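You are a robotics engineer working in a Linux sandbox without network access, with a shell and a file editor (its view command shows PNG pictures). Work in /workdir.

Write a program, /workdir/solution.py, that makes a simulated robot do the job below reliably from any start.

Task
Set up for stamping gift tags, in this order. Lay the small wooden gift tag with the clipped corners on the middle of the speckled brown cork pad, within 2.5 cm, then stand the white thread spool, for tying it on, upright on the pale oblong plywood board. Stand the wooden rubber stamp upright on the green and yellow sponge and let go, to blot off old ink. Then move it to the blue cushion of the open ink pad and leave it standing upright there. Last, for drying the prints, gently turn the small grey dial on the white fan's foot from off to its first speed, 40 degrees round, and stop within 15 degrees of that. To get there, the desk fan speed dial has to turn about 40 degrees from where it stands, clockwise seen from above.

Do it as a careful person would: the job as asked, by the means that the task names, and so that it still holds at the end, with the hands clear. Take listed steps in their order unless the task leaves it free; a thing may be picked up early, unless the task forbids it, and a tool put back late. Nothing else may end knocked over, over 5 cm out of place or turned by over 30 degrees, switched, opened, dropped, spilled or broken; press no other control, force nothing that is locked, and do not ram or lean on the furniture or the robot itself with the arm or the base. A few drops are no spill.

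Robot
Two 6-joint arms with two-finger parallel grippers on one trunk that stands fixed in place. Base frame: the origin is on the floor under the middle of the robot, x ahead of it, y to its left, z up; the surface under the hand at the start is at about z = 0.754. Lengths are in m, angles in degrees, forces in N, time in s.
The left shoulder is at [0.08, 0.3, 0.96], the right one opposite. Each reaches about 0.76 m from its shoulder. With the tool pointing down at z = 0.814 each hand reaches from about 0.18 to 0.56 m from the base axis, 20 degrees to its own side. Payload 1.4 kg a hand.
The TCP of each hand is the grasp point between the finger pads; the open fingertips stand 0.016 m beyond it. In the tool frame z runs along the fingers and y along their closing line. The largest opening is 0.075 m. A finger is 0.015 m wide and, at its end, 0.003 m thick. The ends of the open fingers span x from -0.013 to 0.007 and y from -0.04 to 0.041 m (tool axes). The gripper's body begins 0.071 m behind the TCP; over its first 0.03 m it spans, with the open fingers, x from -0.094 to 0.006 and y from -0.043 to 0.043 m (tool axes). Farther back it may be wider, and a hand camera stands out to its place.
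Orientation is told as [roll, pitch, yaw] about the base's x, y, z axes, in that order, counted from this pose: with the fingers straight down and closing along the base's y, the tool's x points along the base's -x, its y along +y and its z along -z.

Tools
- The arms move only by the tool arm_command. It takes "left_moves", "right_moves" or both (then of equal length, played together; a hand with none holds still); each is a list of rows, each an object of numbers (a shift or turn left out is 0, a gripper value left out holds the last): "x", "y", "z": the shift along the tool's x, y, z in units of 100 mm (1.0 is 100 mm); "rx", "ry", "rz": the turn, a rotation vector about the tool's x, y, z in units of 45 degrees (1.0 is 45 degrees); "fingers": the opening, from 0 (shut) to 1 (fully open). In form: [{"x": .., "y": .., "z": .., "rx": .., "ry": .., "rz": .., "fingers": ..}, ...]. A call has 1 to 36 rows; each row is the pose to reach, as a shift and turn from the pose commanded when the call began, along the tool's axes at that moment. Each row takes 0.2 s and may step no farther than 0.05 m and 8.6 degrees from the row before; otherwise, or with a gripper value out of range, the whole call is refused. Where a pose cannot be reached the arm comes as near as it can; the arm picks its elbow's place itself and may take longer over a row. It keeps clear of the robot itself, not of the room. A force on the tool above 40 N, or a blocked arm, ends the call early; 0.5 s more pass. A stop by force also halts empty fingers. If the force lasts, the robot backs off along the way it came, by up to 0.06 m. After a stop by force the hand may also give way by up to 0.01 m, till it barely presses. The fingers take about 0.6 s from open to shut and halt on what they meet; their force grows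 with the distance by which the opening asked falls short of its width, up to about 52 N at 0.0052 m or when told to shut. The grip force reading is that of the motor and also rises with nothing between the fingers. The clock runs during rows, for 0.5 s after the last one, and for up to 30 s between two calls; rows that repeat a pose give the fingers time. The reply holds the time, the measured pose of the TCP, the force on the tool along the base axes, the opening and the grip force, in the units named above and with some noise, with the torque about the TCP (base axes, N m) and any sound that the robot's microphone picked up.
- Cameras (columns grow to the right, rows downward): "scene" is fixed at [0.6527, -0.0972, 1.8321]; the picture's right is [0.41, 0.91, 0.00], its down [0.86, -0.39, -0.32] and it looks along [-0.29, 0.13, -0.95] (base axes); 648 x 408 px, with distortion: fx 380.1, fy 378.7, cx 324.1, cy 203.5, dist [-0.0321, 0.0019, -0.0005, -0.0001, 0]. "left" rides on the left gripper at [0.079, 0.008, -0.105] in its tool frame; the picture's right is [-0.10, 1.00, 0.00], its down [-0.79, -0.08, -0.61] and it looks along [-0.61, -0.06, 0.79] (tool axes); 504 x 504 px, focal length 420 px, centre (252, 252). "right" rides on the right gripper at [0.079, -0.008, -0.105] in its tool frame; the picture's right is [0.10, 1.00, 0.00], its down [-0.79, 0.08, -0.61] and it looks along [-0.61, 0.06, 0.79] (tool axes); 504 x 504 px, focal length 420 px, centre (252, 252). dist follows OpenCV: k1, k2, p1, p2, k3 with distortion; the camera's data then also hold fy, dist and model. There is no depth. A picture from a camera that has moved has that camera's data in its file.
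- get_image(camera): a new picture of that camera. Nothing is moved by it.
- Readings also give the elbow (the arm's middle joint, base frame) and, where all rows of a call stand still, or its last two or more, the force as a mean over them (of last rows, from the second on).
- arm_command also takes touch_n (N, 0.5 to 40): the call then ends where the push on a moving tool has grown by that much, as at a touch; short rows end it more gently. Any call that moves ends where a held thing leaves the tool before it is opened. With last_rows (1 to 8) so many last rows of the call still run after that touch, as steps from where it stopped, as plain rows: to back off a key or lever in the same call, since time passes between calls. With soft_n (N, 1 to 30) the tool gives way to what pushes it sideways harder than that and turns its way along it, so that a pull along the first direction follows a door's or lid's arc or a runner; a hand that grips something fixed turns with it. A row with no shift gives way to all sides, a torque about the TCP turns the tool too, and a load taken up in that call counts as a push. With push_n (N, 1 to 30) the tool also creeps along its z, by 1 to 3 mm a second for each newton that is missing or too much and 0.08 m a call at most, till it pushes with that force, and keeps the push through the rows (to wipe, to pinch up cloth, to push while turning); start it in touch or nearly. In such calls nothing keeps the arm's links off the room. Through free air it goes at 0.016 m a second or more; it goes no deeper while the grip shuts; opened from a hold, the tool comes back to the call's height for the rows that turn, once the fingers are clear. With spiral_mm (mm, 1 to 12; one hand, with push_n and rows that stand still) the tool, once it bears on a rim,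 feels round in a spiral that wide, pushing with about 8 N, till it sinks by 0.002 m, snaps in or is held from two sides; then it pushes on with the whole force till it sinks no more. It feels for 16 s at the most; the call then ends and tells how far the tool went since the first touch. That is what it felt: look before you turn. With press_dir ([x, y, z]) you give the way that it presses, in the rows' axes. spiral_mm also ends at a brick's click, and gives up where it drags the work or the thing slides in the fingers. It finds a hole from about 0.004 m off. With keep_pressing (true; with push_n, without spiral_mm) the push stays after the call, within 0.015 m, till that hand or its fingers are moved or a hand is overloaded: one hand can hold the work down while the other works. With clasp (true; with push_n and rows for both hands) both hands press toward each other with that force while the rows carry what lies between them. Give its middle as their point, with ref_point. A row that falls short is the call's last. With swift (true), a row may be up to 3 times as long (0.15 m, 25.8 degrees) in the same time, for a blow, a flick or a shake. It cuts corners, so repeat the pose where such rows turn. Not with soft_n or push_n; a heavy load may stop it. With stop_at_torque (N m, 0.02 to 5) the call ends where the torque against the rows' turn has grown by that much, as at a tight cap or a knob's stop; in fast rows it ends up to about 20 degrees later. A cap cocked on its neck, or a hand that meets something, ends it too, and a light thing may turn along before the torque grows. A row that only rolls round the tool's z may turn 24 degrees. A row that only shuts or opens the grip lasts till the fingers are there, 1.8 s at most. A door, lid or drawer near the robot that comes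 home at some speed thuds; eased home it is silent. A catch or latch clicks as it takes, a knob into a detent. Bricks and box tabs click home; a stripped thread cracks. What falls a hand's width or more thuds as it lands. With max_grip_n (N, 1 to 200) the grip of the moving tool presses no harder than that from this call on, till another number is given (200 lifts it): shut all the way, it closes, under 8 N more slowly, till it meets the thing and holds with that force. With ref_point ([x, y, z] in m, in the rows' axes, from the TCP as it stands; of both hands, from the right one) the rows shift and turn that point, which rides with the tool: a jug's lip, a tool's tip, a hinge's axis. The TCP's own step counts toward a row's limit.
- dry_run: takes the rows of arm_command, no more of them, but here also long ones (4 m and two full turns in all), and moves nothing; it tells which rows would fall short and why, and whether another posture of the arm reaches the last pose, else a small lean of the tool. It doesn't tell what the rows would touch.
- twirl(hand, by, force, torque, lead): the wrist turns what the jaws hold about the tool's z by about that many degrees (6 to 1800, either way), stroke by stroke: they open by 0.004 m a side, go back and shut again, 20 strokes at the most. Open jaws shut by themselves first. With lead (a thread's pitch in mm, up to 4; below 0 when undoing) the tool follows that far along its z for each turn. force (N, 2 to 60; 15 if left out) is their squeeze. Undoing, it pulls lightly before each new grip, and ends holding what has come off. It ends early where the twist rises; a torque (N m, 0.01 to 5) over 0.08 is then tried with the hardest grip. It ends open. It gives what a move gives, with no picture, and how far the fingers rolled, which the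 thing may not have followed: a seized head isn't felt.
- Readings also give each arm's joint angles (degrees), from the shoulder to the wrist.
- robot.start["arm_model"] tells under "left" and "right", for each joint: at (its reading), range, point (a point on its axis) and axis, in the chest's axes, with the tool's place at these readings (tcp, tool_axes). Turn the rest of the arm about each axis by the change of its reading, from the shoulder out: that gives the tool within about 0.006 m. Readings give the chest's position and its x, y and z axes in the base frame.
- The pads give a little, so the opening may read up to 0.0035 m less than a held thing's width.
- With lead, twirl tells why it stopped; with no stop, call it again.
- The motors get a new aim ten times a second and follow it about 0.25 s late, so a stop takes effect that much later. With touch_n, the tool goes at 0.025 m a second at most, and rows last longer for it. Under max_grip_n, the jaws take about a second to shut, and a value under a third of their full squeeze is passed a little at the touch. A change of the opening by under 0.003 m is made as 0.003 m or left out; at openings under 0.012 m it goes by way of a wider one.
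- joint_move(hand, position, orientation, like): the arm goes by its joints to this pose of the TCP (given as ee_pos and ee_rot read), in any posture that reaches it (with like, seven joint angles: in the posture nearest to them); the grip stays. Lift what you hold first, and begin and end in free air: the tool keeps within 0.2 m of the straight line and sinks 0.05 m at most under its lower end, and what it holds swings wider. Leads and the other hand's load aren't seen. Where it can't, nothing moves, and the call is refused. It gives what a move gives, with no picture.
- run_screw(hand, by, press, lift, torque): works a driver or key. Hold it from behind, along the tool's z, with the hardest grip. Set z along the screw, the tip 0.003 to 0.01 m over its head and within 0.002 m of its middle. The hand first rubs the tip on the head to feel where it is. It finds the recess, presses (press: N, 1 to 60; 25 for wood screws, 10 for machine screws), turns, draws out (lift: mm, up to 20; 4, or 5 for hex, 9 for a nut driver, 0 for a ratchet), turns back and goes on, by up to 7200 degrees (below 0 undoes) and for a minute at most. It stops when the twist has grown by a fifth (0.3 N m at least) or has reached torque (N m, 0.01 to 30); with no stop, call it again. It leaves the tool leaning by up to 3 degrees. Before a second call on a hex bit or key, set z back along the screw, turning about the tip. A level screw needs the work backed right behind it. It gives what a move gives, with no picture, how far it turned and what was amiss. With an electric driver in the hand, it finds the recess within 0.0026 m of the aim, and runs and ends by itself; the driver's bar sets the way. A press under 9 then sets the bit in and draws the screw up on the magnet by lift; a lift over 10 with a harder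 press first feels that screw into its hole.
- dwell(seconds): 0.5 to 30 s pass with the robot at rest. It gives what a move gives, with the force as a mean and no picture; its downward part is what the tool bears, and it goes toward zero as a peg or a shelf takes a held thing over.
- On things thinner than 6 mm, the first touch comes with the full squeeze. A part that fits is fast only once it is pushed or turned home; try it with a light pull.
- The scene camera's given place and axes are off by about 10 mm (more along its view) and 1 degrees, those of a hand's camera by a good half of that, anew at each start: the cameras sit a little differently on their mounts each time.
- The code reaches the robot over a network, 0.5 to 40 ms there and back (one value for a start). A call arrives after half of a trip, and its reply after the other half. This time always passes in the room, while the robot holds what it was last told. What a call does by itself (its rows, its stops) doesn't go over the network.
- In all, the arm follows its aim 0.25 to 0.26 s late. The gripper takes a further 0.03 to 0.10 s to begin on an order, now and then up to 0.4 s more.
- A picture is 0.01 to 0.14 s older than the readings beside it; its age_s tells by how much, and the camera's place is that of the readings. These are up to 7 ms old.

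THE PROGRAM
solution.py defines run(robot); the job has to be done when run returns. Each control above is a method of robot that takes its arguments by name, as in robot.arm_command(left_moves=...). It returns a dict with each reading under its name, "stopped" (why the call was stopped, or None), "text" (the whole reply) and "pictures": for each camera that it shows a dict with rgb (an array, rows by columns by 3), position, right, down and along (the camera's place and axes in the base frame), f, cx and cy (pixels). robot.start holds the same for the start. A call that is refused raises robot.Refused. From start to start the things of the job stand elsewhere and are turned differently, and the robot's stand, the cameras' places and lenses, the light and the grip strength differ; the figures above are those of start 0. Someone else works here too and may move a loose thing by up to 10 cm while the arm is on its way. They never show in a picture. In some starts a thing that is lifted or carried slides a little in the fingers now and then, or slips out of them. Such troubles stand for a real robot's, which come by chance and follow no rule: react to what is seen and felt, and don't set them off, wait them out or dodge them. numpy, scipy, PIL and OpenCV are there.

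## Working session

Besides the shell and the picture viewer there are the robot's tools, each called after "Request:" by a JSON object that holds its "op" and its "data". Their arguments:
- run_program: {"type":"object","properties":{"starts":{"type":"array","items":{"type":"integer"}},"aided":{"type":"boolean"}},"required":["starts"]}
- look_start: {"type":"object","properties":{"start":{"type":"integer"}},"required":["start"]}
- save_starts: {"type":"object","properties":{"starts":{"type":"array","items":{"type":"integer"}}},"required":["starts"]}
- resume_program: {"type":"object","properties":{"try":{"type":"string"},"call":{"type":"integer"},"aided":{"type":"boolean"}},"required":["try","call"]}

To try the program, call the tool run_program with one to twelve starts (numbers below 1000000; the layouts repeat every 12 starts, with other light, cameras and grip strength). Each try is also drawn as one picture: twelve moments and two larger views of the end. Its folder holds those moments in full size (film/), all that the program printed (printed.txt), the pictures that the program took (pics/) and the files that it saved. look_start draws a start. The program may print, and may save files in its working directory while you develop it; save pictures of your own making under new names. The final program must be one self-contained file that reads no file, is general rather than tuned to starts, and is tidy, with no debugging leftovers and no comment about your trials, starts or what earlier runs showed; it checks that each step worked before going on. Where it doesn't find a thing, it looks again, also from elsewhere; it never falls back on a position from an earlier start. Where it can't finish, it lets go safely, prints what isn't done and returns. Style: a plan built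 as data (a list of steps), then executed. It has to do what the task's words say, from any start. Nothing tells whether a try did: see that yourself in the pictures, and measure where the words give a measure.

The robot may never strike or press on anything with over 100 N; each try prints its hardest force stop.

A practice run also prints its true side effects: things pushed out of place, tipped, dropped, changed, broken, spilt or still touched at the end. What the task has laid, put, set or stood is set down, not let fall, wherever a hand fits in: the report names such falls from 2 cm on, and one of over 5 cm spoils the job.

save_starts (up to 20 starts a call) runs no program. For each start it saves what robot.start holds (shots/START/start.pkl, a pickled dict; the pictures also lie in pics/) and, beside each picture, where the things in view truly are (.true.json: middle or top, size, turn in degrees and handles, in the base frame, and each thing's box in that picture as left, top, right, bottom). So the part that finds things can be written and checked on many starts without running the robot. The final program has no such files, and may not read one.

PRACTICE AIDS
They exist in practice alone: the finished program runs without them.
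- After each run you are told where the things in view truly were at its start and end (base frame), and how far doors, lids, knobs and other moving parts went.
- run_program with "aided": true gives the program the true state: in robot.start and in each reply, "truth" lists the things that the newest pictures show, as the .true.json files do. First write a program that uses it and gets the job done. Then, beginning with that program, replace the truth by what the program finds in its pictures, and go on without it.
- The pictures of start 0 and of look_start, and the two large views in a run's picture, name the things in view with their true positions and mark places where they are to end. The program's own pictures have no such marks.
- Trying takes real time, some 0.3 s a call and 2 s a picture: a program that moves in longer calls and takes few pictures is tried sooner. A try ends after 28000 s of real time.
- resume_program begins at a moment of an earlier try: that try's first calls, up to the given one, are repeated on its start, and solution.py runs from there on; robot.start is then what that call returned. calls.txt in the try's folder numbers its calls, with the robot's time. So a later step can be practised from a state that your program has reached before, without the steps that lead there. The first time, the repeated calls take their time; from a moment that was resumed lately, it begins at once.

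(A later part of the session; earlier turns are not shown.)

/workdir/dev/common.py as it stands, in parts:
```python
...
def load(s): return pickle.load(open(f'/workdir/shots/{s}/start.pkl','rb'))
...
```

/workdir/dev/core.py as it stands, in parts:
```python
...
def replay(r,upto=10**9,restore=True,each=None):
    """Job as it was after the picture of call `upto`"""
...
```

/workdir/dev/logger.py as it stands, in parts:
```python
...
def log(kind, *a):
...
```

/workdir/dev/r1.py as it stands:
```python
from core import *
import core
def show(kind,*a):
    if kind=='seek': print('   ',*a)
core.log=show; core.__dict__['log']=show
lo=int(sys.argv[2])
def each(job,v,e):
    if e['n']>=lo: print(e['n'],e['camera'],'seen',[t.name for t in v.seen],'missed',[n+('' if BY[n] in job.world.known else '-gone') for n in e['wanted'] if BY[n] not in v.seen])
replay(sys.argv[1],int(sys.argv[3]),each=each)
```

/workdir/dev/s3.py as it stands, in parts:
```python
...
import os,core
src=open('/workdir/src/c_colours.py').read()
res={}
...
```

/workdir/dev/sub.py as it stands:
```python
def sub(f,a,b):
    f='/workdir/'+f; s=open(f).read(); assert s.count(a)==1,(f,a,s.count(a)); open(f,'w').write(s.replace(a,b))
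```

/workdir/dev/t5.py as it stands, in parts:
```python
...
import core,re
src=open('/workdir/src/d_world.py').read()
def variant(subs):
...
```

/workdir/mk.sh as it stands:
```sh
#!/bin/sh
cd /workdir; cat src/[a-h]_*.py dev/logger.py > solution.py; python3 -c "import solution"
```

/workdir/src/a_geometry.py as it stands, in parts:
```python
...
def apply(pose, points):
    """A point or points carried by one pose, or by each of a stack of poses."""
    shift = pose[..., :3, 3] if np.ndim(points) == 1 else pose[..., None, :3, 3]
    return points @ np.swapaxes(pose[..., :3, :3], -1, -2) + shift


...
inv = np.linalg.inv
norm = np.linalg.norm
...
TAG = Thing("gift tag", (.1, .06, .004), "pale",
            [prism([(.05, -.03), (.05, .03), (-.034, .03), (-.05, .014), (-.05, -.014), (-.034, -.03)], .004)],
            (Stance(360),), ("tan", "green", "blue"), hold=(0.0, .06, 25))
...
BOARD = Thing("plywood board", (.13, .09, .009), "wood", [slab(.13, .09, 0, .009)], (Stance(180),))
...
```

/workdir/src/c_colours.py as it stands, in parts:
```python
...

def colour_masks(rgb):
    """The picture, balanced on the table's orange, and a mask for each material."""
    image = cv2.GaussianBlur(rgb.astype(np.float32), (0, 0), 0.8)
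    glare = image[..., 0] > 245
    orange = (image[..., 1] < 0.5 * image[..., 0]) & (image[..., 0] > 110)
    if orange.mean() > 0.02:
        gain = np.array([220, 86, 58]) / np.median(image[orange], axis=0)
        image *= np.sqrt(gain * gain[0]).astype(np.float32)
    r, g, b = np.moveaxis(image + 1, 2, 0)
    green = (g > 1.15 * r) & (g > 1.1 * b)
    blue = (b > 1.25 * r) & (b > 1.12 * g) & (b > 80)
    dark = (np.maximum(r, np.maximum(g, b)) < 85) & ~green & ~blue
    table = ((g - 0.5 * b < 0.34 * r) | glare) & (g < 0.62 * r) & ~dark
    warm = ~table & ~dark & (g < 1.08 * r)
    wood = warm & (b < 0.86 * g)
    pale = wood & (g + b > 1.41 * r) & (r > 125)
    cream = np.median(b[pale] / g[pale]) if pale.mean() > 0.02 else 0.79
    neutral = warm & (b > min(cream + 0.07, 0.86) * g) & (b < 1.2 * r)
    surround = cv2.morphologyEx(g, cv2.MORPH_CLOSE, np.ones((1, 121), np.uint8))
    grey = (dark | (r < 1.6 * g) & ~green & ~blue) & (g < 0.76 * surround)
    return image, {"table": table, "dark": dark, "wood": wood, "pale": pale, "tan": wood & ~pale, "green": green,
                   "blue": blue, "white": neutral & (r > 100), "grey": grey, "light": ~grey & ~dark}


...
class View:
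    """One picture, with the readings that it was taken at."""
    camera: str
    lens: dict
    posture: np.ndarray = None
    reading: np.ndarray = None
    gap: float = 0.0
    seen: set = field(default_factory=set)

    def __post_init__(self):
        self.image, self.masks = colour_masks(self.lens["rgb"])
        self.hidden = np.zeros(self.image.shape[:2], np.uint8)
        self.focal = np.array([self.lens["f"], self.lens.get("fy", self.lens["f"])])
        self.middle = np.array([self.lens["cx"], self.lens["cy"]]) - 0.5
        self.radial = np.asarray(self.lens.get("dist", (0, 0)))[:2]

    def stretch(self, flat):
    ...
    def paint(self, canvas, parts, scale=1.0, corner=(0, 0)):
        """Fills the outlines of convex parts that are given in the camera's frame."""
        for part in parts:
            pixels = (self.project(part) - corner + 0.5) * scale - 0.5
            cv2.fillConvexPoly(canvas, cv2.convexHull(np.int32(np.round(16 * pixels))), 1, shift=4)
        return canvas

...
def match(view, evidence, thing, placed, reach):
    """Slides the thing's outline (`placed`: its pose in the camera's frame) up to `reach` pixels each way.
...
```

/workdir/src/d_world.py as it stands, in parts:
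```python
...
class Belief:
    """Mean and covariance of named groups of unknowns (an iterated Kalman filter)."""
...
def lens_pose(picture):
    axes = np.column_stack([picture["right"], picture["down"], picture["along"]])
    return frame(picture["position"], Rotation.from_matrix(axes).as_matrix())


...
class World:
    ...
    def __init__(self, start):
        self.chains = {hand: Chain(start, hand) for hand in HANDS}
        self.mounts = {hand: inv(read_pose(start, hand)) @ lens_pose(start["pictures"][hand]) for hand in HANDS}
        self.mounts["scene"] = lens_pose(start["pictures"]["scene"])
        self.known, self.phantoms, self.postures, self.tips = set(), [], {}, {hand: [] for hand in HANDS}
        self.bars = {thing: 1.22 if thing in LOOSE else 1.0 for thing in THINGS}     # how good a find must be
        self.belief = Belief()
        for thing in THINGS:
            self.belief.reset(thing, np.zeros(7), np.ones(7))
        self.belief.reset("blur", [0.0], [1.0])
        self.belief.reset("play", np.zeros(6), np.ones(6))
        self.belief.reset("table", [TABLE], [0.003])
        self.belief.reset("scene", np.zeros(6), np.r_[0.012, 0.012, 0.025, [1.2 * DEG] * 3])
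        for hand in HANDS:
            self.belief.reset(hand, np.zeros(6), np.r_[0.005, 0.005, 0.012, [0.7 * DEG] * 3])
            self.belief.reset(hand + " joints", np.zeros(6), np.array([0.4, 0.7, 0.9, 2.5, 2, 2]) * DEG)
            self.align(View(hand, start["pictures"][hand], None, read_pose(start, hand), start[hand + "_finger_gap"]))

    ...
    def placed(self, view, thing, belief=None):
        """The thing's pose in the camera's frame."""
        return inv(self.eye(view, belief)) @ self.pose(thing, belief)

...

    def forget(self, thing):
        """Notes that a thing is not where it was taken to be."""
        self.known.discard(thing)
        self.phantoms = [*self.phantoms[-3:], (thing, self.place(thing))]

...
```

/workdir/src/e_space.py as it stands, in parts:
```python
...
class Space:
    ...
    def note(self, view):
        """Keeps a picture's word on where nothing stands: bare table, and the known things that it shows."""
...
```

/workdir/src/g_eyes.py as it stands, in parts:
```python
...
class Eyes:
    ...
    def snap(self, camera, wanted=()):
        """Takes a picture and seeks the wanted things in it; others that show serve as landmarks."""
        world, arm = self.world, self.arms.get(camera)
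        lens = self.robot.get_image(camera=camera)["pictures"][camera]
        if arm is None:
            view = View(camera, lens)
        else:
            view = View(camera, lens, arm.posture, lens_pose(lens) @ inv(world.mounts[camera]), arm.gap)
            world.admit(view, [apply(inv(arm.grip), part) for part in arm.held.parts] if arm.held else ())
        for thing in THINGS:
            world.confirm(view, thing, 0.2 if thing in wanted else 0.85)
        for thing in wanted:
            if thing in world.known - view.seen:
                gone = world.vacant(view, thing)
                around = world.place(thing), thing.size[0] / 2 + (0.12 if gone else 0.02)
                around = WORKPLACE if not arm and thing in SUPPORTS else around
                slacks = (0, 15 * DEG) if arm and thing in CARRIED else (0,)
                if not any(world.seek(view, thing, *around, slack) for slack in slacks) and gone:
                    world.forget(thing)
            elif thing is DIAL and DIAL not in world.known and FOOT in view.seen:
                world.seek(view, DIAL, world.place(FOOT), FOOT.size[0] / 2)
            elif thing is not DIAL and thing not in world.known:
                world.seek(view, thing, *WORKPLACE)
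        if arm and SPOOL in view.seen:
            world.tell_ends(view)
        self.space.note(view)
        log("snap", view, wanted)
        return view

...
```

```bash
cd /workdir/dev; cp -r ../src src_bak_029; python3 - <<'E'
from sub import sub
sub('src/c_colours.py','''def colour_masks(rgb):
    """The picture, balanced on the table's orange, and a mask for each material."""''','''def colour_masks(rgb, divide):
    """The picture, balanced on the table's orange, and a mask for each material.

    `divide` is the ratio of green and blue to red above which wood counts as pale."""''')
sub('src/c_colours.py','(g + b > 1.41 * r)','(g + b > divide * r)')
sub('src/c_colours.py','''    gap: float = 0.0
    seen''','''    gap: float = 0.0
    divide: float = 1.42
    seen''')
sub('src/c_colours.py','colour_masks(self.lens["rgb"])','colour_masks(self.lens["rgb"], self.divide)')
sub('src/d_world.py','''        self.belief = Belief()
''','''        self.divides = {camera: [View.divide] for camera in self.mounts}
        self.belief = Belief()
''')
sub('src/d_world.py','''    def forget(self, thing):''','''    def learn_tones(self, view):
        """Learns from the pale woods in a picture where, for its camera, the darker cork begins."""
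        for thing in view.seen & {TAG, BOARD}:
            inside = view.paint(np.zeros_like(view.hidden), [apply(self.placed(view, thing), thing.points)])
            pixels = view.image[(inside > view.hidden) & view.masks["wood"]]
            if len(pixels):
                r, g, b = np.median(pixels, axis=0)
                self.divides[view.camera].append((g + b) / r - 0.18)

    def forget(self, thing):''')
sub('src/g_eyes.py','''        if arm is None:
            view = View(camera, lens)
        else:
            view = View(camera, lens, arm.posture, lens_pose(lens) @ inv(world.mounts[camera]), arm.gap)
''','''        divide = np.median(world.divides[camera])
        if arm is None:
            view = View(camera, lens, divide=divide)
        else:
            view = View(camera, lens, arm.posture, lens_pose(lens) @ inv(world.mounts[camera]), arm.gap, divide)
''')
sub('src/g_eyes.py','''        self.space.note(view)''','''        world.learn_tones(view)
        self.space.note(view)''')
E
cat > r2.py <<'E'
from core import *
for r in sys.argv[1:]:
    out=[]
    def each(job,v,e):
        now={t.name for t in v.seen}; was=set(e['seen'])
        if now!=was: out.append(f"{e['n']}:{e['camera'][0]}+{[x.split()[-1] for x in now-was]}-{[x.split()[-1] for x in was-now]}")
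    job,v,e=replay(r,each=each)
    print(r,{k:(len(x),np.median(x).round(2)) for k,x in job.world.divides.items()},*out)
E
python3 r1.py 028_start41 18 56; python3 r2.py 028_start40 028_start41 028_start42 028_start43 028_start44 028_start45 028_start47 028_start48 028_start51
```

```text
    sponge 0.0 0.65 1.0 0.0
    ink cushion 0.0 0.79 1.0 0.0
    plywood board 0.0 0.77 1.0 0.0
    plywood board 0.0 0.38 0.55 0.0
    cork pad 0.0 0.77 1.0 0.0
    gift tag 0.0 0.64 0.96 0.0
    thread spool 0.0 0.71 0.91 0.0
    thread spool 90 0.49 0.5 0.0
    thread spool 90 0.48 0.56 0.0
    thread spool 90 0.47 0.65 0.0
    rubber stamp 0.0 0.77 0.98 0.0
    rubber stamp 0.0 0.61 0.48 0.0
    rubber stamp 0.0 0.53 0.64 0.0
    rubber stamp 110 0.46 0.47 0.0
    fan's foot 0.0 0.53 0.83 0.0
    fan's foot 0.0 0.51 0.83 0.0
18 left seen ['plywood board', 'gift tag'] missed []
20 left seen [] missed []
22 left seen ['cork pad'] missed []
24 left seen ['gift tag'] missed []
27 left seen ['gift tag'] missed []
37 left seen [] missed ['cork pad']
40 left seen ['cork pad'] missed []
43 left seen ['cork pad'] missed []
53 left seen ['cork pad', 'gift tag'] missed []
    gift tag 0.0 0.97 0.98 0
56 left seen ['cork pad', 'gift tag'] missed []
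028_start40 {'left': (12, np.float64(1.35)), 'right': (6, np.float64(1.41)), 'scene': (5, np.float64(1.42))}
028_start41 {'left': (21, np.float64(1.61)), 'right': (6, np.float64(1.38)), 'scene': (7, np.float64(1.39))} 75:l+['tag']-[] 78:l+['tag']-[] 80:l+['tag']-[] 82:l+['tag']-[]
028_start42 {'left': (9, np.float64(1.41)), 'right': (4, np.float64(1.42)), 'scene': (5, np.float64(1.34))}
028_start43 {'left': (8, np.float64(1.37)), 'right': (5, np.float64(1.42)), 'scene': (7, np.float64(1.36))}
028_start44 {'left': (9, np.float64(1.52)), 'right': (5, np.float64(1.41)), 'scene': (5, np.float64(1.41))}
028_start45 {'left': (10, np.float64(1.42)), 'right': (5, np.float64(1.41)), 'scene': (5, np.float64(1.4))}
028_start47 {'left': (9, np.float64(1.42)), 'right': (5, np.float64(1.42)), 'scene': (5, np.float64(1.36))}
028_start48 {'left': (10, np.float64(1.4)), 'right': (4, np.float64(1.43)), 'scene': (5, np.float64(1.42))} 204:s+['pad']-[]
028_start51 {'left': (11, np.float64(1.38)), 'right': (4, np.float64(1.53)), 'scene': (5, np.float64(1.44))}
```

```bash
cd /workdir; sh mk.sh
```

```text
(no output)
```

Request:
{"op": "run_program", "data": {"starts": [41,46,49,50,58,61,62], "aided": true}}

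```text
start 41: the program ran to its end; ended at 439 s after 250 calls; force stops 0; side effects: none; picture: runs/029_start41/film.png
truly, at the start (base frame, m): plywood gift tag middle [0.431, 0.083, 0.762], turned -90.0 degrees; cork pad middle [0.43, 0.283, 0.769], turned -136.0 degrees; thread spool middle [0.337, 0.231, 0.781], turned 71.0 degrees; plywood base board middle [0.578, 0.261, 0.764], turned 112.0 degrees; rubber stamp middle [0.36, -0.231, 0.799], turned -174.0 degrees; sponge middle [0.296, 0.009, 0.776]; ink top [0.552, 0.057, 0.774], turned -2.0 degrees; desk fan speed dial middle [0.665, -0.23, 0.807], turned to 0.0 degrees (shut 0.0, open 120.0); ice-cream stick middle [0.519, 0.405, 0.806], turned -65.0 degrees; rough wood block middle [0.512, 0.428, 0.782], turned -77.0 degrees; glue gun switch middle [0.535, -0.119, 0.862], slid to 0.0 (shut 0.0, open 0.008); hot glue gun middle [0.515, -0.104, 0.81], turned 142.0 degrees; glue gun trigger middle [0.521, -0.108, 0.799], slid to -0.0 (shut 0.0, open 0.012); ink pad middle [0.553, 0.093, 0.768], turned -2.0 degrees; desk fan vanes middle [0.693, -0.23, 1.025], turned to 0.0 degrees (shut 0.0, open 180.0); desk fan middle [0.735, -0.23, 0.959], turned -90.0 degrees
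truly, at the end (base frame, m): plywood gift tag middle [0.428, 0.285, 0.78], turned 44.0 degrees; cork pad middle [0.429, 0.285, 0.769], turned -136.0 degrees; thread spool middle [0.582, 0.262, 0.79], turned 174.0 degrees; plywood base board middle [0.578, 0.261, 0.764], turned 112.0 degrees; rubber stamp middle [0.551, 0.056, 0.813], turned -1.0 degrees; sponge middle [0.273, -0.004, 0.776]; ink top [0.552, 0.057, 0.774], turned -2.0 degrees; desk fan speed dial middle [0.665, -0.23, 0.807], turned to 43.2 degrees (shut 0.0, open 120.0); rough wood block middle [0.512, 0.428, 0.782], turned -77.0 degrees; ice-cream stick middle [0.519, 0.405, 0.806], turned -65.0 degrees
truly, parts that move: desk fan speed dial turns from 0 (shut) to 120 (open) degrees: 0 at the start, 0 to 43.2 on the way, 43.2 at the end; glue gun switch slides from 0 (shut) to 8 (open) mm: 0 at the start, 0 to 0 on the way, 0 at the end; glue gun trigger slides from 0 (shut) to 12 (open) mm: -0 at the start, -0 to -0 on the way, -0 at the end; desk fan vanes turns from 0 (shut) to 180 (open) degrees: 0 at the start, 0 to 33880.4 on the way, 33880.4 at the end
Setback: the gift tag left the fingers.
Done: put the gift tag on the cork pad.
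Done: put the thread spool on the plywood board.
Done: put the rubber stamp on the sponge.
Done: put the rubber stamp on the ink cushion.
Done: turn the speed dial by 40 degrees.

start 46: the program ran to its end; ended at 329 s after 200 calls; force stops 0; side effects: none; picture: runs/029_start46/film.png
truly, at the start (base frame, m): plywood gift tag middle [0.507, 0.093, 0.762], turned -90.0 degrees; cork pad middle [0.478, 0.26, 0.769], turned 125.0 degrees; thread spool middle [0.28, 0.125, 0.781], turned 34.0 degrees; plywood base board middle [0.662, 0.262, 0.764], turned 160.0 degrees; rubber stamp middle [0.338, -0.194, 0.799], turned 85.0 degrees; sponge middle [0.307, -0.036, 0.776]; ink top [0.754, 0.079, 0.778], turned 71.0 degrees; desk fan speed dial middle [0.715, -0.23, 0.807], turned to 0.0 degrees (shut 0.0, open 120.0); ice-cream stick middle [0.569, 0.405, 0.806], turned -65.0 degrees; rough wood block middle [0.562, 0.428, 0.782], turned -77.0 degrees; hot glue gun middle [0.563, -0.089, 0.81], turned 162.0 degrees; desk fan vanes middle [0.743, -0.23, 1.025], turned to 0.0 degrees (shut 0.0, open 180.0); desk fan middle [0.785, -0.23, 0.959], turned -90.0 degrees; ink pad middle [0.72, 0.09, 0.772], turned 71.0 degrees; marker pen middle [0.795, 0.24, 0.769], turned -104.0 degrees
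truly, at the end (base frame, m): plywood gift tag middle [0.481, 0.26, 0.78], turned -54.0 degrees; cork pad middle [0.478, 0.26, 0.769], turned 125.0 degrees; thread spool middle [0.66, 0.263, 0.79], turned 123.0 degrees; plywood base board middle [0.662, 0.262, 0.764], turned 159.0 degrees; rubber stamp middle [0.754, 0.076, 0.817], turned -110.0 degrees; sponge middle [0.307, -0.036, 0.776]; ink top [0.757, 0.078, 0.778], turned 71.0 degrees; desk fan speed dial middle [0.715, -0.23, 0.807], turned to 42.7 degrees (shut 0.0, open 120.0); rough wood block middle [0.562, 0.428, 0.782], turned -77.0 degrees; ice-cream stick middle [0.569, 0.405, 0.806], turned -65.0 degrees; chequered paper vanes middle [0.58, 0.815, 0.769], its own corners [[0.471, 0.866, 0.765], [0.529, 0.706, 0.764], [0.586, 0.812, 0.765], [0.631, 0.924, 0.764]], 79% lying open
truly, parts that move: desk fan speed dial turns from 0 (shut) to 120 (open) degrees: 0 at the start, 0 to 42.7 on the way, 42.7 at the end; desk fan vanes turns from 0 (shut) to 180 (open) degrees: 0 at the start, 0 to 38607.1 on the way, 38607.1 at the end; glue gun switch slides from 0 (shut) to 8 (open) mm: 0 at the start, 0 to 0 on the way, 0 at the end; glue gun trigger slides from 0 (shut) to 12 (open) mm: -0 at the start, -0 to -0 on the way, -0 at the end; chequered pinwheel hub turns from 0 (shut) to 360 (open) degrees: 0 at the start, 0 to 0 on the way, 0 at the end
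Done: put the gift tag on the cork pad.
Done: put the thread spool on the plywood board.
Done: put the rubber stamp on the sponge.
Done: put the rubber stamp on the ink cushion.
Done: turn the speed dial by 40 degrees.

start 49: the program ran to its end; ended at 346 s after 208 calls; force stops 0; side effects: none; picture: runs/029_start49/film.png
truly, at the start (base frame, m): plywood gift tag middle [0.417, 0.131, 0.762], turned -90.0 degrees; cork pad middle [0.436, 0.242, 0.769], turned 4.0 degrees; thread spool middle [0.216, 0.165, 0.781], turned 107.0 degrees; plywood base board middle [0.638, 0.303, 0.764], turned 102.0 degrees; rubber stamp middle [0.4, -0.272, 0.799], turned -131.0 degrees; sponge middle [0.318, -0.083, 0.776]; ink top [0.64, 0.158, 0.774], turned 163.0 degrees; desk fan speed dial middle [0.665, -0.18, 0.807], turned to 0.0 degrees (shut 0.0, open 120.0); ice-cream stick middle [0.519, 0.455, 0.806], turned -65.0 degrees; rough wood block middle [0.512, 0.478, 0.782], turned -77.0 degrees; hot glue gun middle [0.515, -0.054, 0.81], turned 142.0 degrees; ink pad middle [0.63, 0.123, 0.768], turned 163.0 degrees; desk fan vanes middle [0.693, -0.18, 1.025], turned to 0.0 degrees (shut 0.0, open 180.0); desk fan middle [0.735, -0.18, 0.959], turned -90.0 degrees; marker pen middle [0.745, 0.29, 0.769], turned -104.0 degrees; art brush middle [0.68, -0.56, 0.865], turned -80.0 degrees
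truly, at the end (base frame, m): plywood gift tag middle [0.434, 0.244, 0.78], turned 5.0 degrees; cork pad middle [0.436, 0.242, 0.769], turned 4.0 degrees; thread spool middle [0.639, 0.302, 0.79], turned -42.0 degrees; plywood base board middle [0.638, 0.303, 0.764], turned 102.0 degrees; rubber stamp middle [0.632, 0.162, 0.813], turned 164.0 degrees; sponge middle [0.317, -0.082, 0.776]; ink top [0.642, 0.157, 0.774], turned 163.0 degrees; desk fan speed dial middle [0.665, -0.18, 0.807], turned to 42.7 degrees (shut 0.0, open 120.0); rough wood block middle [0.512, 0.478, 0.782], turned -77.0 degrees; ice-cream stick middle [0.519, 0.455, 0.806], turned -65.0 degrees; art brush middle [0.68, -0.56, 0.865], turned -80.0 degrees
truly, parts that move: desk fan speed dial turns from 0 (shut) to 120 (open) degrees: 0 at the start, 0 to 42.7 on the way, 42.7 at the end; desk fan vanes turns from 0 (shut) to 180 (open) degrees: 0 at the start, 0 to 33299 on the way, 33299 at the end; glue gun trigger slides from 0 (shut) to 12 (open) mm: -0 at the start, -0 to -0 on the way, -0 at the end; glue gun switch slides from 0 (shut) to 8 (open) mm: 0 at the start, 0 to 0 on the way, 0 at the end
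Done: put the gift tag on the cork pad.
Done: put the thread spool on the plywood board.
Done: put the rubber stamp on the sponge.
Done: put the rubber stamp on the ink cushion.
Done: turn the speed dial by 40 degrees.

start 50: the program ran to its end; ended at 363 s after 220 calls; force stops 0; side effects: none; picture: runs/029_start50/film.png
truly, at the start (base frame, m): plywood gift tag middle [0.454, 0.093, 0.762], turned -90.0 degrees; cork pad middle [0.413, 0.2, 0.769], turned 67.0 degrees; thread spool middle [0.264, 0.178, 0.781], turned 34.0 degrees; plywood base board middle [0.584, 0.312, 0.764], turned -16.0 degrees; rubber stamp middle [0.409, -0.193, 0.799], turned 100.0 degrees; sponge middle [0.276, 0.05, 0.776]; ink top [0.625, 0.116, 0.774], turned -3.0 degrees; desk fan speed dial middle [0.665, -0.18, 0.807], turned to 0.0 degrees (shut 0.0, open 120.0); ice-cream stick middle [0.519, 0.455, 0.806], turned -65.0 degrees; rough wood block middle [0.512, 0.478, 0.782], turned -77.0 degrees; hot glue gun middle [0.515, -0.054, 0.81], turned 142.0 degrees; ink pad middle [0.627, 0.152, 0.768], turned -3.0 degrees; desk fan vanes middle [0.693, -0.18, 1.025], turned to 0.0 degrees (shut 0.0, open 180.0); desk fan middle [0.735, -0.18, 0.959], turned -90.0 degrees; marker pen middle [0.745, 0.29, 0.769], turned -104.0 degrees; art brush middle [0.68, -0.56, 0.865], turned -80.0 degrees
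truly, at the end (base frame, m): plywood gift tag middle [0.409, 0.201, 0.78], turned -113.0 degrees; cork pad middle [0.411, 0.201, 0.769], turned 67.0 degrees; thread spool middle [0.582, 0.311, 0.79], turned -170.0 degrees; plywood base board middle [0.584, 0.312, 0.764], turned -16.0 degrees; rubber stamp middle [0.624, 0.115, 0.813], turned -2.0 degrees; sponge middle [0.268, 0.043, 0.776]; ink top [0.626, 0.116, 0.774], turned -3.0 degrees; desk fan speed dial middle [0.665, -0.18, 0.807], turned to 43.5 degrees (shut 0.0, open 120.0); ice-cream stick middle [0.519, 0.455, 0.806], turned -65.0 degrees; rough wood block middle [0.512, 0.478, 0.782], turned -77.0 degrees; art brush middle [0.68, -0.56, 0.865], turned -80.0 degrees
truly, parts that move: desk fan speed dial turns from 0 (shut) to 120 (open) degrees: 0 at the start, 0 to 43.5 on the way, 43.5 at the end; desk fan vanes turns from 0 (shut) to 180 (open) degrees: 0 at the start, 0 to 36989.5 on the way, 36989.5 at the end; glue gun trigger slides from 0 (shut) to 12 (open) mm: -0 at the start, -0 to -0 on the way, -0 at the end; glue gun switch slides from 0 (shut) to 8 (open) mm: 0 at the start, 0 to 0 on the way, 0 at the end
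Done: put the gift tag on the cork pad.
Done: put the thread spool on the plywood board.
Done: put the rubber stamp on the sponge.
Done: put the rubber stamp on the ink cushion.
Done: turn the speed dial by 40 degrees.

start 58: the program ran to its end; ended at 337 s after 206 calls; force stops 0; side effects: none; picture: runs/029_start58/film.png
truly, at the start (base frame, m): plywood gift tag middle [0.507, 0.093, 0.762], turned -90.0 degrees; cork pad middle [0.478, 0.26, 0.769], turned 125.0 degrees; thread spool middle [0.28, 0.125, 0.781], turned 34.0 degrees; plywood base board middle [0.662, 0.262, 0.764], turned 160.0 degrees; rubber stamp middle [0.338, -0.194, 0.799], turned 85.0 degrees; sponge middle [0.307, -0.036, 0.776]; ink top [0.754, 0.079, 0.778], turned 71.0 degrees; desk fan speed dial middle [0.715, -0.23, 0.807], turned to 0.0 degrees (shut 0.0, open 120.0); ice-cream stick middle [0.569, 0.405, 0.806], turned -65.0 degrees; rough wood block middle [0.562, 0.428, 0.782], turned -77.0 degrees; hot glue gun middle [0.563, -0.089, 0.81], turned 162.0 degrees; desk fan vanes middle [0.743, -0.23, 1.025], turned to 0.0 degrees (shut 0.0, open 180.0); desk fan middle [0.785, -0.23, 0.959], turned -90.0 degrees; ink pad middle [0.72, 0.09, 0.772], turned 71.0 degrees; marker pen middle [0.795, 0.24, 0.769], turned -104.0 degrees
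truly, at the end (base frame, m): plywood gift tag middle [0.48, 0.261, 0.78], turned -55.0 degrees; cork pad middle [0.483, 0.264, 0.769], turned 125.0 degrees; thread spool middle [0.664, 0.258, 0.79], turned -178.0 degrees; plywood base board middle [0.662, 0.262, 0.764], turned 159.0 degrees; rubber stamp middle [0.759, 0.077, 0.818], turned -119.0 degrees; sponge middle [0.307, -0.036, 0.776]; ink top [0.758, 0.078, 0.778], turned 68.0 degrees; desk fan speed dial middle [0.714, -0.231, 0.807], turned to 42.6 degrees (shut 0.0, open 120.0); rough wood block middle [0.562, 0.428, 0.782], turned -77.0 degrees; ice-cream stick middle [0.569, 0.405, 0.806], turned -65.0 degrees
truly, parts that move: desk fan speed dial turns from 0 (shut) to 120 (open) degrees: 0 at the start, 0 to 42.6 on the way, 42.6 at the end; desk fan vanes turns from 0 (shut) to 180 (open) degrees: 0 at the start, 0 to 35119 on the way, 35119 at the end; glue gun switch slides from 0 (shut) to 8 (open) mm: 0 at the start, 0 to 0 on the way, 0 at the end; glue gun trigger slides from 0 (shut) to 12 (open) mm: -0 at the start, -0 to -0 on the way, -0 at the end
Done: put the gift tag on the cork pad.
Done: put the thread spool on the plywood board.
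Done: put the rubber stamp on the sponge.
Done: put the rubber stamp on the ink cushion.
Done: turn the speed dial by 40 degrees.

start 61: the program ran to its end; ended at 333 s after 209 calls; force stops 0; side effects: none; picture: runs/029_start61/film.png
truly, at the start (base frame, m): plywood gift tag middle [0.417, 0.131, 0.762], turned -90.0 degrees; cork pad middle [0.436, 0.242, 0.769], turned 4.0 degrees; thread spool middle [0.216, 0.165, 0.781], turned 107.0 degrees; plywood base board middle [0.638, 0.303, 0.764], turned 102.0 degrees; rubber stamp middle [0.4, -0.272, 0.799], turned -131.0 degrees; sponge middle [0.318, -0.083, 0.776]; ink top [0.64, 0.158, 0.774], turned 163.0 degrees; desk fan speed dial middle [0.665, -0.18, 0.807], turned to 0.0 degrees (shut 0.0, open 120.0); ice-cream stick middle [0.519, 0.455, 0.806], turned -65.0 degrees; rough wood block middle [0.512, 0.478, 0.782], turned -77.0 degrees; hot glue gun middle [0.515, -0.054, 0.81], turned 142.0 degrees; ink pad middle [0.63, 0.123, 0.768], turned 163.0 degrees; desk fan vanes middle [0.693, -0.18, 1.025], turned to 0.0 degrees (shut 0.0, open 180.0); desk fan middle [0.735, -0.18, 0.959], turned -90.0 degrees; marker pen middle [0.745, 0.29, 0.769], turned -104.0 degrees; art brush middle [0.68, -0.56, 0.865], turned -80.0 degrees
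truly, at the end (base frame, m): plywood gift tag middle [0.433, 0.248, 0.78], turned 4.0 degrees; cork pad middle [0.436, 0.244, 0.769], turned 4.0 degrees; thread spool middle [0.638, 0.304, 0.79], turned -162.0 degrees; plywood base board middle [0.638, 0.303, 0.764], turned 102.0 degrees; rubber stamp middle [0.639, 0.156, 0.813], turned 163.0 degrees; sponge middle [0.318, -0.082, 0.776]; ink top [0.642, 0.157, 0.774], turned 163.0 degrees; desk fan speed dial middle [0.665, -0.18, 0.807], turned to 42.4 degrees (shut 0.0, open 120.0); rough wood block middle [0.512, 0.478, 0.782], turned -77.0 degrees; ice-cream stick middle [0.519, 0.455, 0.806], turned -65.0 degrees; art brush middle [0.68, -0.56, 0.865], turned -80.0 degrees; chequered paper vanes middle [0.53, 0.865, 0.769], its own corners [[0.421, 0.916, 0.765], [0.479, 0.756, 0.764], [0.536, 0.862, 0.765], [0.581, 0.974, 0.764]], 79% lying open
truly, parts that move: desk fan speed dial turns from 0 (shut) to 120 (open) degrees: 0 at the start, 0 to 42.4 on the way, 42.4 at the end; desk fan vanes turns from 0 (shut) to 180 (open) degrees: 0 at the start, 0 to 35220.1 on the way, 35220.1 at the end; glue gun trigger slides from 0 (shut) to 12 (open) mm: -0 at the start, -0 to -0 on the way, -0 at the end; glue gun switch slides from 0 (shut) to 8 (open) mm: 0 at the start, 0 to 0 on the way, 0 at the end
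Done: put the gift tag on the cork pad.
Done: put the thread spool on the plywood board.
Done: put the rubber stamp on the sponge.
Done: put the rubber stamp on the ink cushion.
Done: turn the speed dial by 40 degrees.

start 62: the program ran to its end; ended at 354 s after 215 calls; force stops 0; side effects: none; picture: runs/029_start62/film.png
truly, at the start (base frame, m): plywood gift tag middle [0.454, 0.093, 0.762], turned -90.0 degrees; cork pad middle [0.413, 0.2, 0.769], turned 67.0 degrees; thread spool middle [0.264, 0.178, 0.781], turned 34.0 degrees; plywood base board middle [0.584, 0.312, 0.764], turned -16.0 degrees; rubber stamp middle [0.409, -0.193, 0.799], turned 100.0 degrees; sponge middle [0.276, 0.05, 0.776]; ink top [0.625, 0.116, 0.774], turned -3.0 degrees; desk fan speed dial middle [0.665, -0.18, 0.807], turned to 0.0 degrees (shut 0.0, open 120.0); rough wood block middle [0.512, 0.478, 0.782], turned -77.0 degrees; hot glue gun middle [0.515, -0.054, 0.81], turned 142.0 degrees; glue gun trigger middle [0.521, -0.058, 0.799], slid to -0.0 (shut 0.0, open 0.012); ink pad middle [0.627, 0.152, 0.768], turned -3.0 degrees; desk fan vanes middle [0.693, -0.18, 1.025], turned to 0.0 degrees (shut 0.0, open 180.0); desk fan middle [0.735, -0.18, 0.959], turned -90.0 degrees; marker pen middle [0.745, 0.29, 0.769], turned -104.0 degrees; art brush middle [0.68, -0.56, 0.865], turned -80.0 degrees
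truly, at the end (base frame, m): plywood gift tag middle [0.413, 0.198, 0.78], turned -113.0 degrees; cork pad middle [0.412, 0.201, 0.769], turned 67.0 degrees; thread spool middle [0.583, 0.313, 0.79], turned 28.0 degrees; plywood base board middle [0.584, 0.312, 0.764], turned -16.0 degrees; rubber stamp middle [0.629, 0.117, 0.813], turned -2.0 degrees; sponge middle [0.276, 0.05, 0.776]; ink top [0.626, 0.116, 0.774], turned -3.0 degrees; desk fan speed dial middle [0.665, -0.18, 0.807], turned to 42.6 degrees (shut 0.0, open 120.0); rough wood block middle [0.512, 0.478, 0.782], turned -77.0 degrees; ice-cream stick middle [0.519, 0.455, 0.806], turned -65.0 degrees; art brush middle [0.68, -0.56, 0.865], turned -80.0 degrees
truly, parts that move: desk fan speed dial turns from 0 (shut) to 120 (open) degrees: 0 at the start, 0 to 42.6 on the way, 42.6 at the end; glue gun trigger slides from 0 (shut) to 12 (open) mm: -0 at the start, -0 to -0 on the way, -0 at the end; desk fan vanes turns from 0 (shut) to 180 (open) degrees: 0 at the start, 0 to 34512.4 on the way, 34512.4 at the end; glue gun switch slides from 0 (shut) to 8 (open) mm: 0 at the start, 0 to 0 on the way, 0 at the end
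Done: put the gift tag on the cork pad.
Done: put the thread spool on the plywood board.
Done: put the rubber stamp on the sponge.
Done: put the rubber stamp on the ink cushion.
Done: turn the speed dial by 40 degrees.
```

```bash
cd /workdir; cat > dev/mv.py <<'E'
import pickle,sys,glob,numpy as np
for r in sys.argv[1:]:
  for d in sorted(glob.glob(f'/workdir/runs/{r}*')):
    try: st,V=pickle.load(open(d+'/log.pkl','rb'))
    except Exception: continue
    last={}; out=[]
    for v in V:
        for n,t in v['truth'].items():
            if n in ('plywood gift tag','thread spool','rubber stamp','ink') or 'centre' not in t: continue
            c=np.array(t['centre'])
            if n in last and np.linalg.norm(c-last[n][1])>0.0035: out.append(f"{n} {last[n][0]}->{v['n']} {((c-last[n][1])*1000).round()}")
            last[n]=(v['n'],c)
    print(d.split('/')[-1],*out,sep=' | ')
E
python3 dev/mv.py 028 029; grep -n -B6 -A14 "left the fingers" runs/029_start41/trace.txt | cut -c1-200
```

```text
028_start40 | cork pad 40->50 [5. 4. 0.]
028_start41 | push pin 40->43 [ 23. -41.   0.] | cork pad 43->53 [-4.  4.  0.] | cork pad 58->65 [ 7. -9.  0.] | cork pad 68->75 [-4.  5.  0.] | drawing pin 68->75 [274. -25. -40.] | drawing pin 75->78 [-274.   25.   40.] | drawing pin 80->87 [250.  -7. -40.]
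028_start42 | drawing pin 11->56 [268.  -7. -40.] | drawing pin 56->67 [-268.    7.   40.]
028_start43 | cork pad 43->53 [ 5. -1.  0.] | plywood base board 56->58 [13. 89.  0.] | drawing pin 68->81 [  6. -18.   0.]
028_start44
028_start45
028_start47 | cork pad 42->55 [0. 6. 0.]
028_start48 | cork pad 42->52 [-5.  1.  0.] | drawing pin 74->88 [  6. -18.   0.] | bamboo offcut 122->138 [36.  5.  0.] | bamboo offcut 138->149 [-18.  -6.   0.] | bamboo offcut 149->152 [-18.   1.   0.]
028_start51 | cork pad 46->56 [-3.  4.  0.] | drawing pin 56->59 [259. -36. -40.] | drawing pin 59->65 [-259.   36.   40.] | drawing pin 65->72 [268.  -7. -40.]
029_start41 | drawing pin 75->104 [274. -25. -40.] | sponge 121->138 [-23. -13.   0.]
029_start46 | drawing pin 74->76 [-6. 18.  0.] | bamboo offcut 122->135 [-18.   1.   0.] | bamboo offcut 135->137 [36.  5.  0.] | bamboo offcut 137->147 [-18.  -6.   0.]
029_start49 | bamboo offcut 83->122 [18. -1.  0.] | bamboo offcut 140->154 [-18.   1.   0.]
029_start50 | sponge 106->122 [-7. -7.  0.]
029_start58 | cork pad 44->54 [5. 4. 0.] | bamboo offcut 130->133 [36.  5.  0.] | ink pad 133->145 [5. 2. 0.] | bamboo offcut 133->145 [-36.  -5.   0.]
029_start61 | drawing pin 58->88 [-24.  18.   0.]
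029_start62 | bamboo offcut 85->126 [18. -1.  0.] | bamboo offcut 126->142 [-18.   1.   0.] | bamboo offcut 142->145 [18. -1.  0.] | bamboo offcut 145->156 [-18.   1.   0.]
35-[33 8s] touch [1.3 1. ] [-2.1  2.3  5.8] [0.  0.7]
36-[33 8s] take (0.435,0.089,0.775 az-89 t10) err [0.  0.7 1. ] 0.5deg f [-2.1  2.3  5.8] gap 0.075
37-[34 8s] shut (0.435,0.089,0.775 az-89 t10) err [-0.9  0.4  1. ] 0.5deg f [-2.3  1.5  7.3] gap 0.059
38-[36 8s] left (0.430,0.093,0.788 az-89 t9)  MISSED-pad HELD true-pred [-4. -2.  1.] tilt 1 yaw -1
39-[36 8s] glance 1.0 0.64
40-[37] STOPPED stopped in row 5 (left hand): the held thing left the tool; the commanded pose is now the measured one
41:Setback: the gift tag left the fingers.
42-[41 9s] seek gift tag 0.0 0.65 1.0 0.0
43-[41 9s] scene   sponge*:5,1 cushion*:4,2 board*:3,4 pad*:3,5 tag*:5,2 spool*:4,1 stamp*:7,2
44-[41 9s] choose 0.38 left put (0.430,0.284,0.792 az45 t10)
45-[44 9s] left (0.428,0.279,0.837 az48 t10)  pad*:3,6
46-[47 10s] left (0.426,0.122,0.859 az-90 t9)  tag*:4,2
47-[47 10s] holds put the gift tag on the cork pad [-0.1471 -0.1365  0.0005] 0.9999968926137863 0.15867094751380825
48-[47 10s] choose 0.51 left put (0.428,0.284,0.792 az45 t20)
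49-[50 10s] left (0.423,0.096,0.808 az-88 t20)  tag*:4,2
50-[52 11s] touch [13.6  7.2] [-0.1 -0.3  1.2] [-1.7  0.1]
51-[53 11s] touch [7.2 4.1] [-1.6  0.1  1.4] [-1.6  0.9]
52-[54 11s] touch [4.1 2.1] [-0.7  0.4  3. ] [-1.5  0.6]
53-[55 11s] touch [2.1 1.8] [-1.3  1.5  5.6] [-1.3  0.9]
54-[55 11s] take (0.424,0.096,0.774 az-87 t20) err [-1.3  0.9  1.8] 0.5deg f [-1.3  1.5  5.6] gap 0.0748
55-[56 11s] shut (0.424,0.096,0.774 az-87 t20) err [ 1.6 -0.7  1.9] 0.7deg f [-2.6  1.6  3.4] gap 0.0588
```

```bash
cd /workdir; grep -E "^\[(11[5-9]|12[0-9]|13[0-9]|14[0-5]) " runs/029_start41/trace.txt | cut -c1-200; echo; grep -E "^\[(10[0-9]|11[0-9]|12[0-5]) " runs/029_start50/trace.txt | cut -c1-200
```

```text
[116 23s] right (0.361,-0.232,0.845 az57 t-2)  MISSED-sponge HELD true-pred [-6. -2. -0.] tilt 1 yaw -1
[116 24s] glance 1.0 0.64
[119 24s] right (0.281,0.008,0.889 az103 t0)  sponge*:6,2 HELD true-pred [-6. -0. -4.] tilt 1 yaw -1
[121 24s] right (0.300,0.008,0.887 az104 t0)  sponge*:6,2 HELD true-pred [-8.  0. -4.] tilt 1 yaw -0
[124 25s] touch [11.3  7.4] [0.9 2.7 0.7] [-0.   0.3]
[125 25s] touch [7.4 1.7] [0.8 2.5 2.3] [ 1.4 -2.1]
[126 25s] touch [1.7 1.7] [1.2 2.3 3.7] [ 1.9 -1.4]
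[127 25s] touch [1.7 0.2] [1.2 0.7 4.2] [10.6  4.4]
[133 25s] put (0.302,0.007,0.853 az103 t-0) err [2.6 1.6 2.6] 1.0deg f [ 0.2 -1.6  0.9] gap 0.0298
[138 25s] seek sponge 0.0 0.68 0.99 0
[138 25s] right (0.308,-0.013,0.930 az102 t11)  sponge*:5,1 stamp*:6,1
[138 25s] holds put the rubber stamp on the sponge [ 0.0295 -0.0139  0.0351] 0.9994034191366107 0.01277964003538859
[138 28s] choose 1.28 left put (0.276,-0.006,0.854 az53 t0)
[142 29s] seek sponge 0.0 0.71 0.69 0
[142 29s] left (0.310,0.011,0.904 az51 t-0)  sponge*:6,2 stamp*:7,3
[142 29s] holds put the rubber stamp on the sponge [ 0.0298 -0.0132  0.0351] 0.9997161034296698 0.013023905198330896
[142 32s] choose 0.98 left put (0.280,0.002,0.854 az-97 t0)

[100 20s] right (0.394,-0.197,0.842 az-21 t29)  MISSED-sponge HELD true-pred [6. 4. 0.] tilt 2 yaw -4
[100 20s] glance 1.0 0.72
[103 21s] right (0.254,-0.011,0.889 az130 t30)  MISSED-sponge HELD true-pred [12. -3.  0.] tilt 2 yaw -4
[106 21s] right (0.271,0.047,0.884 az130 t30)  MISSED-sponge HELD true-pred [11. -3. -1.] tilt 1 yaw -4
[109 21s] touch [10.5  7.2] [0.2 1.1 0.2] [ 0.2 -0.2]
[110 21s] touch [7.2 4.3] [-0.3 -1.5 -0.2] [-0.5 -0.6]
[111 21s] touch [4.3 1.3] [0.2 0.2 1.4] [0.3 0.2]
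[112 21s] touch [ 1.3 -0.3] [0.  1.1 3.1] [0.9 1.3]
[113 21s] touch [-0.3 -0.1] [0.3 1.2 3. ] [5.7 6.8]
[118 21s] put (0.272,0.047,0.850 az130 t30) err [0.2 0.6 0.7] 0.4deg f [ 2.7  2.2 -0.8] gap 0.0293
[122 22s] right (0.301,0.023,0.921 az129 t20)  sponge*:0,6 stamp*:-0,5
[122 22s] holds put the rubber stamp on the sponge [ 0.0076 -0.0117  0.035 ] 0.9997029937321532 -0.0030771141267719876
[122 23s] choose 0.18 left put (0.616,0.114,0.830 az-3 t35)
```

```bash
cd /workdir; cat > dev/touch.py <<'E'
import glob,re,sys,numpy as np
num=lambda s:[float(x) for x in re.findall(r'-?\d+\.?\d*',s)]
S=[]
for f in sorted(sum([glob.glob(f'/workdir/runs/{r}*/trace.txt') for r in sys.argv[1:]],[])):
    cur=[]; stage=0
    for l in open(f):
        if l.startswith('Done'): stage+=1
        m=re.match(r'\[(\d+) \d+s\] touch (\[.*?\]) (\[.*?\]) (\[.*?\])',l)
        if m: cur.append((num(m[2]),num(m[3]),num(m[4])))
        elif cur:
            kind=l.split()[2] if l.startswith('[') else 'x'
            S.append((f.split('/')[-2],stage,kind,cur)); cur=[]
for name,stage,kind,cur in sorted(S,key=lambda s:(s[1],s[2])):
    print(name[1:3]+name[9:],stage,kind[:1],cur[0][0][0],*[f"{c[0][1]:.1f}/{c[1][2]:.0f}"+(f"(s{np.hypot(*c[2]):.0f})" if np.hypot(*c[2])>3 else '') for c in cur])
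E
python3 dev/touch.py 028 029
```

```text
2840 0 p 11.1 7.4/1 3.9/1 2.5/4 2.1/6
2841 0 p 11.3 9.1/0 4.4/2 2.6/3 2.4/5
2842 0 p 11.4 5.0/0 2.6/2 2.6/4
2843 0 p 11.4 8.8/1 1.7/0(s3) 1.4/3 0.8/4
2844 0 p 11.9 5.7/1 2.7/1 1.1/2 0.6/3
2845 0 p 10.5 8.3/1 3.6/3 2.2/3 1.8/5
2847 0 p 10.4 10.2/2 6.6/1 2.1/1 0.7/3 0.2/5
2848 0 p 10.8 8.5/2 3.1/2 0.7/2 0.5/5
2851 0 p 12.0 7.9/0 3.5/1 1.7/3 1.4/5
2941 0 p 10.8 8.9/2 4.5/1 1.6/4 1.3/7
2946 0 p 10.3 6.3/1 4.1/2 1.5/2 1.0/4
2949 0 p 13.1 6.6/0 4.0/2 3.8/3
2950 0 p 9.0 8.7/-0 5.7/2 2.3/2 2.1/3 1.8/5
2958 0 p 10.9 7.0/1 2.2/1 2.0/2 1.6/4
2961 0 p 10.7 7.4/1 3.9/2 3.6/3 2.8/5
2962 0 p 10.9 9.3/0 3.6/2 2.5/3 1.9/4(s3)
2840 0 t 10.1 5.9/1 4.7/1 1.2/2 0.9/5 0.8/6
2841 0 t 11.6 8.9/2 4.9/1 1.4/2 1.2/5 1.0/6
2842 0 t 12.9 9.7/1 6.6/1 3.0/1 2.6/4 2.5/6
2843 0 t 10.3 6.5/1 3.4/1 1.7/4 1.3/6
2844 0 t 9.5 9.0/0 6.1/1 2.9/2 2.7/3
2845 0 t 11.9 8.9/2 3.2/1 2.0/1 1.2/4
2847 0 t 11.1 6.7/1 3.0/2 1.2/3 0.8/6
2848 0 t 11.1 6.8/1 2.1/0 1.8/3 1.8/5
2851 0 t 9.5 10.0/1 9.1/2(s3) 4.3/1 1.6/3 1.4/6
2941 0 t 10.4 7.8/3 4.9/2 1.4/2 1.3/4 1.0/6
2941 0 t 13.6 7.2/1 4.1/1 2.1/3 1.8/6
2946 0 t 9.1 8.7/2 6.9/1 1.3/1 1.1/3 0.8/5
2949 0 t 11.3 6.6/2 3.7/3 3.6/3
2950 0 t 9.4 8.1/2 6.7/1(s3) 1.1/1 0.7/4 0.7/5
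2958 0 t 10.1 8.9/0 5.8/0 2.5/0 1.3/3 1.1/4
2961 0 t 11.5 6.1/2 2.2/2 2.2/3 2.0/5
2962 0 t 10.8 8.8/0(s3) 5.2/1 0.8/2 0.8/4 0.6/6
2840 1 p 14.5 10.8/2 6.7/1 2.2/1 0.6/1 -1.5/4 -1.7/4
2841 1 p 4.4 4.2/1 3.8/1
2842 1 p 8.4 7.8/0 6.5/1 4.5/2
2843 1 p 11.7 11.3/-1 6.2/-0 2.3/-1 3.8/-2
2844 1 p 11.5 7.9/1 5.6/2 0.5/2 0.3/4 -0.0/5
2845 1 p 14.5 15.2/2(s3) 9.3/0 7.6/-0 5.8/1 -0.3/2 -0.5/3 -0.8/6
2847 1 p 13.7 5.9/-1(s3) 3.0/0 0.1/2 -1.7/3 -2.0/4
2848 1 p 12.2 11.6/2 4.6/0 4.6/2 0.9/2 -1.6/2 -1.6/3
2851 1 p 9.5 6.7/1 4.9/2 1.0/2 -0.3/2(s4) -0.5/3(s6)
2941 1 p 12.5 6.5/1 2.6/0 1.1/2 -0.6/3
2946 1 p 7.5 8.8/0 7.8/1 -0.2/1 -1.1/3 -1.4/2
2949 1 p 11.2 7.0/0 5.5/1 3.0/2 -0.5/2 -2.2/1 -2.3/2
2950 1 p 7.9 8.9/0 6.7/1 5.4/1 -0.0/1 -0.2/3 -0.4/4
2958 1 p 12.0 5.0/1 4.3/2 3.5/3
2961 1 p 10.5 8.3/2 4.6/1 -0.9/1 -3.0/2 -2.9/2
2962 1 p 10.6 8.2/1 1.6/0 0.4/2 0.2/4
2840 2 p 11.7 9.0/1 5.0/1 2.0/2 0.7/3 -0.1/4
2841 2 p 9.6 8.7/0 4.6/1 2.5/1 1.3/4
2842 2 p 10.8 7.0/1 3.5/1 1.5/2 0.6/5
2843 2 p 12.7 8.2/1 5.5/1 1.7/2 1.0/3 0.1/4(s6)
2844 2 p 11.4 8.1/2 6.1/3 4.8/6
2845 2 p 10.9 9.6/0 5.5/2 0.1/0 -0.4/2 -1.7/4
2847 2 p 10.4 8.2/0 3.8/0 2.5/2(s3) 1.5/4(s5)
2848 2 p 13.2 9.5/1 7.2/2 3.0/-0 0.8/2 -0.0/5
2851 2 p 9.3 8.2/-2 6.9/-0 3.7/2 0.3/2 -0.5/3 -1.6/5(s3)
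2941 2 p 11.3 7.4/1 1.7/2 1.7/4 0.2/4(s11)
2941 2 p 10.8 8.7/2 5.0/2 3.0/3 1.5/5 1.5/6
2946 2 p 10.8 5.1/0 3.7/1 1.6/2 1.1/4(s4)
2949 2 p 10.7 8.3/1 6.3/1 1.0/0 -0.1/3 -0.4/3
2950 2 p 10.5 7.2/0 4.3/-0 1.3/1 -0.3/3 -0.1/3(s9)
2958 2 p 9.2 7.9/1 5.3/1 2.0/1 1.2/4 0.3/5(s4)
2961 2 p 11.9 7.7/1 5.2/2 2.2/1 -0.7/4 -1.4/4(s4) -3.0/4(s4)
2962 2 p 9.2 9.1/1 4.2/0 2.8/1 -0.9/3 -1.9/4(s3) -3.0/5(s4)
2840 3 p 7.6 6.9/1 4.9/-1
2841 3 p 10.6 4.9/1 4.9/1 0.5/-1 0.1/1 -0.7/4
2842 3 p 10.8 5.2/0 5.1/2 0.9/2 1.0/2 0.7/4
2843 3 p 12.8 8.2/1 2.1/0 1.8/2 1.5/4
2844 3 p 8.0 4.9/-1 5.4/2 4.8/2
2845 3 p 11.1 5.8/0 3.8/-0 2.4/-0
2847 3 p 12.5 3.3/0 2.8/2 2.3/3
2848 3 p 12.4 10.0/2 9.5/1 4.0/1 3.5/3 3.3/4
2851 3 p 10.8 9.1/0 7.5/0 3.4/2 1.8/0 1.6/2
2941 3 p 5.2 3.2/-0 2.4/0
2946 3 p 11.3 5.9/2 5.1/3(s3) 4.3/-1
2949 3 p 12.8 9.7/1 6.8/2 6.4/1 1.3/0 1.3/2 1.1/2
2950 3 p 12.1 4.3/1 1.6/1 -0.5/2 -1.2/2
2958 3 p 12.1 7.2/0 7.5/1 6.1/1 5.8/1 6.1/1
2961 3 p 10.3 8.3/1 5.3/2 1.5/2 1.2/2 1.4/4
2962 3 p 12.1 3.9/-0 4.1/1 1.0/0 0.3/3 -0.0/3(s3)
```

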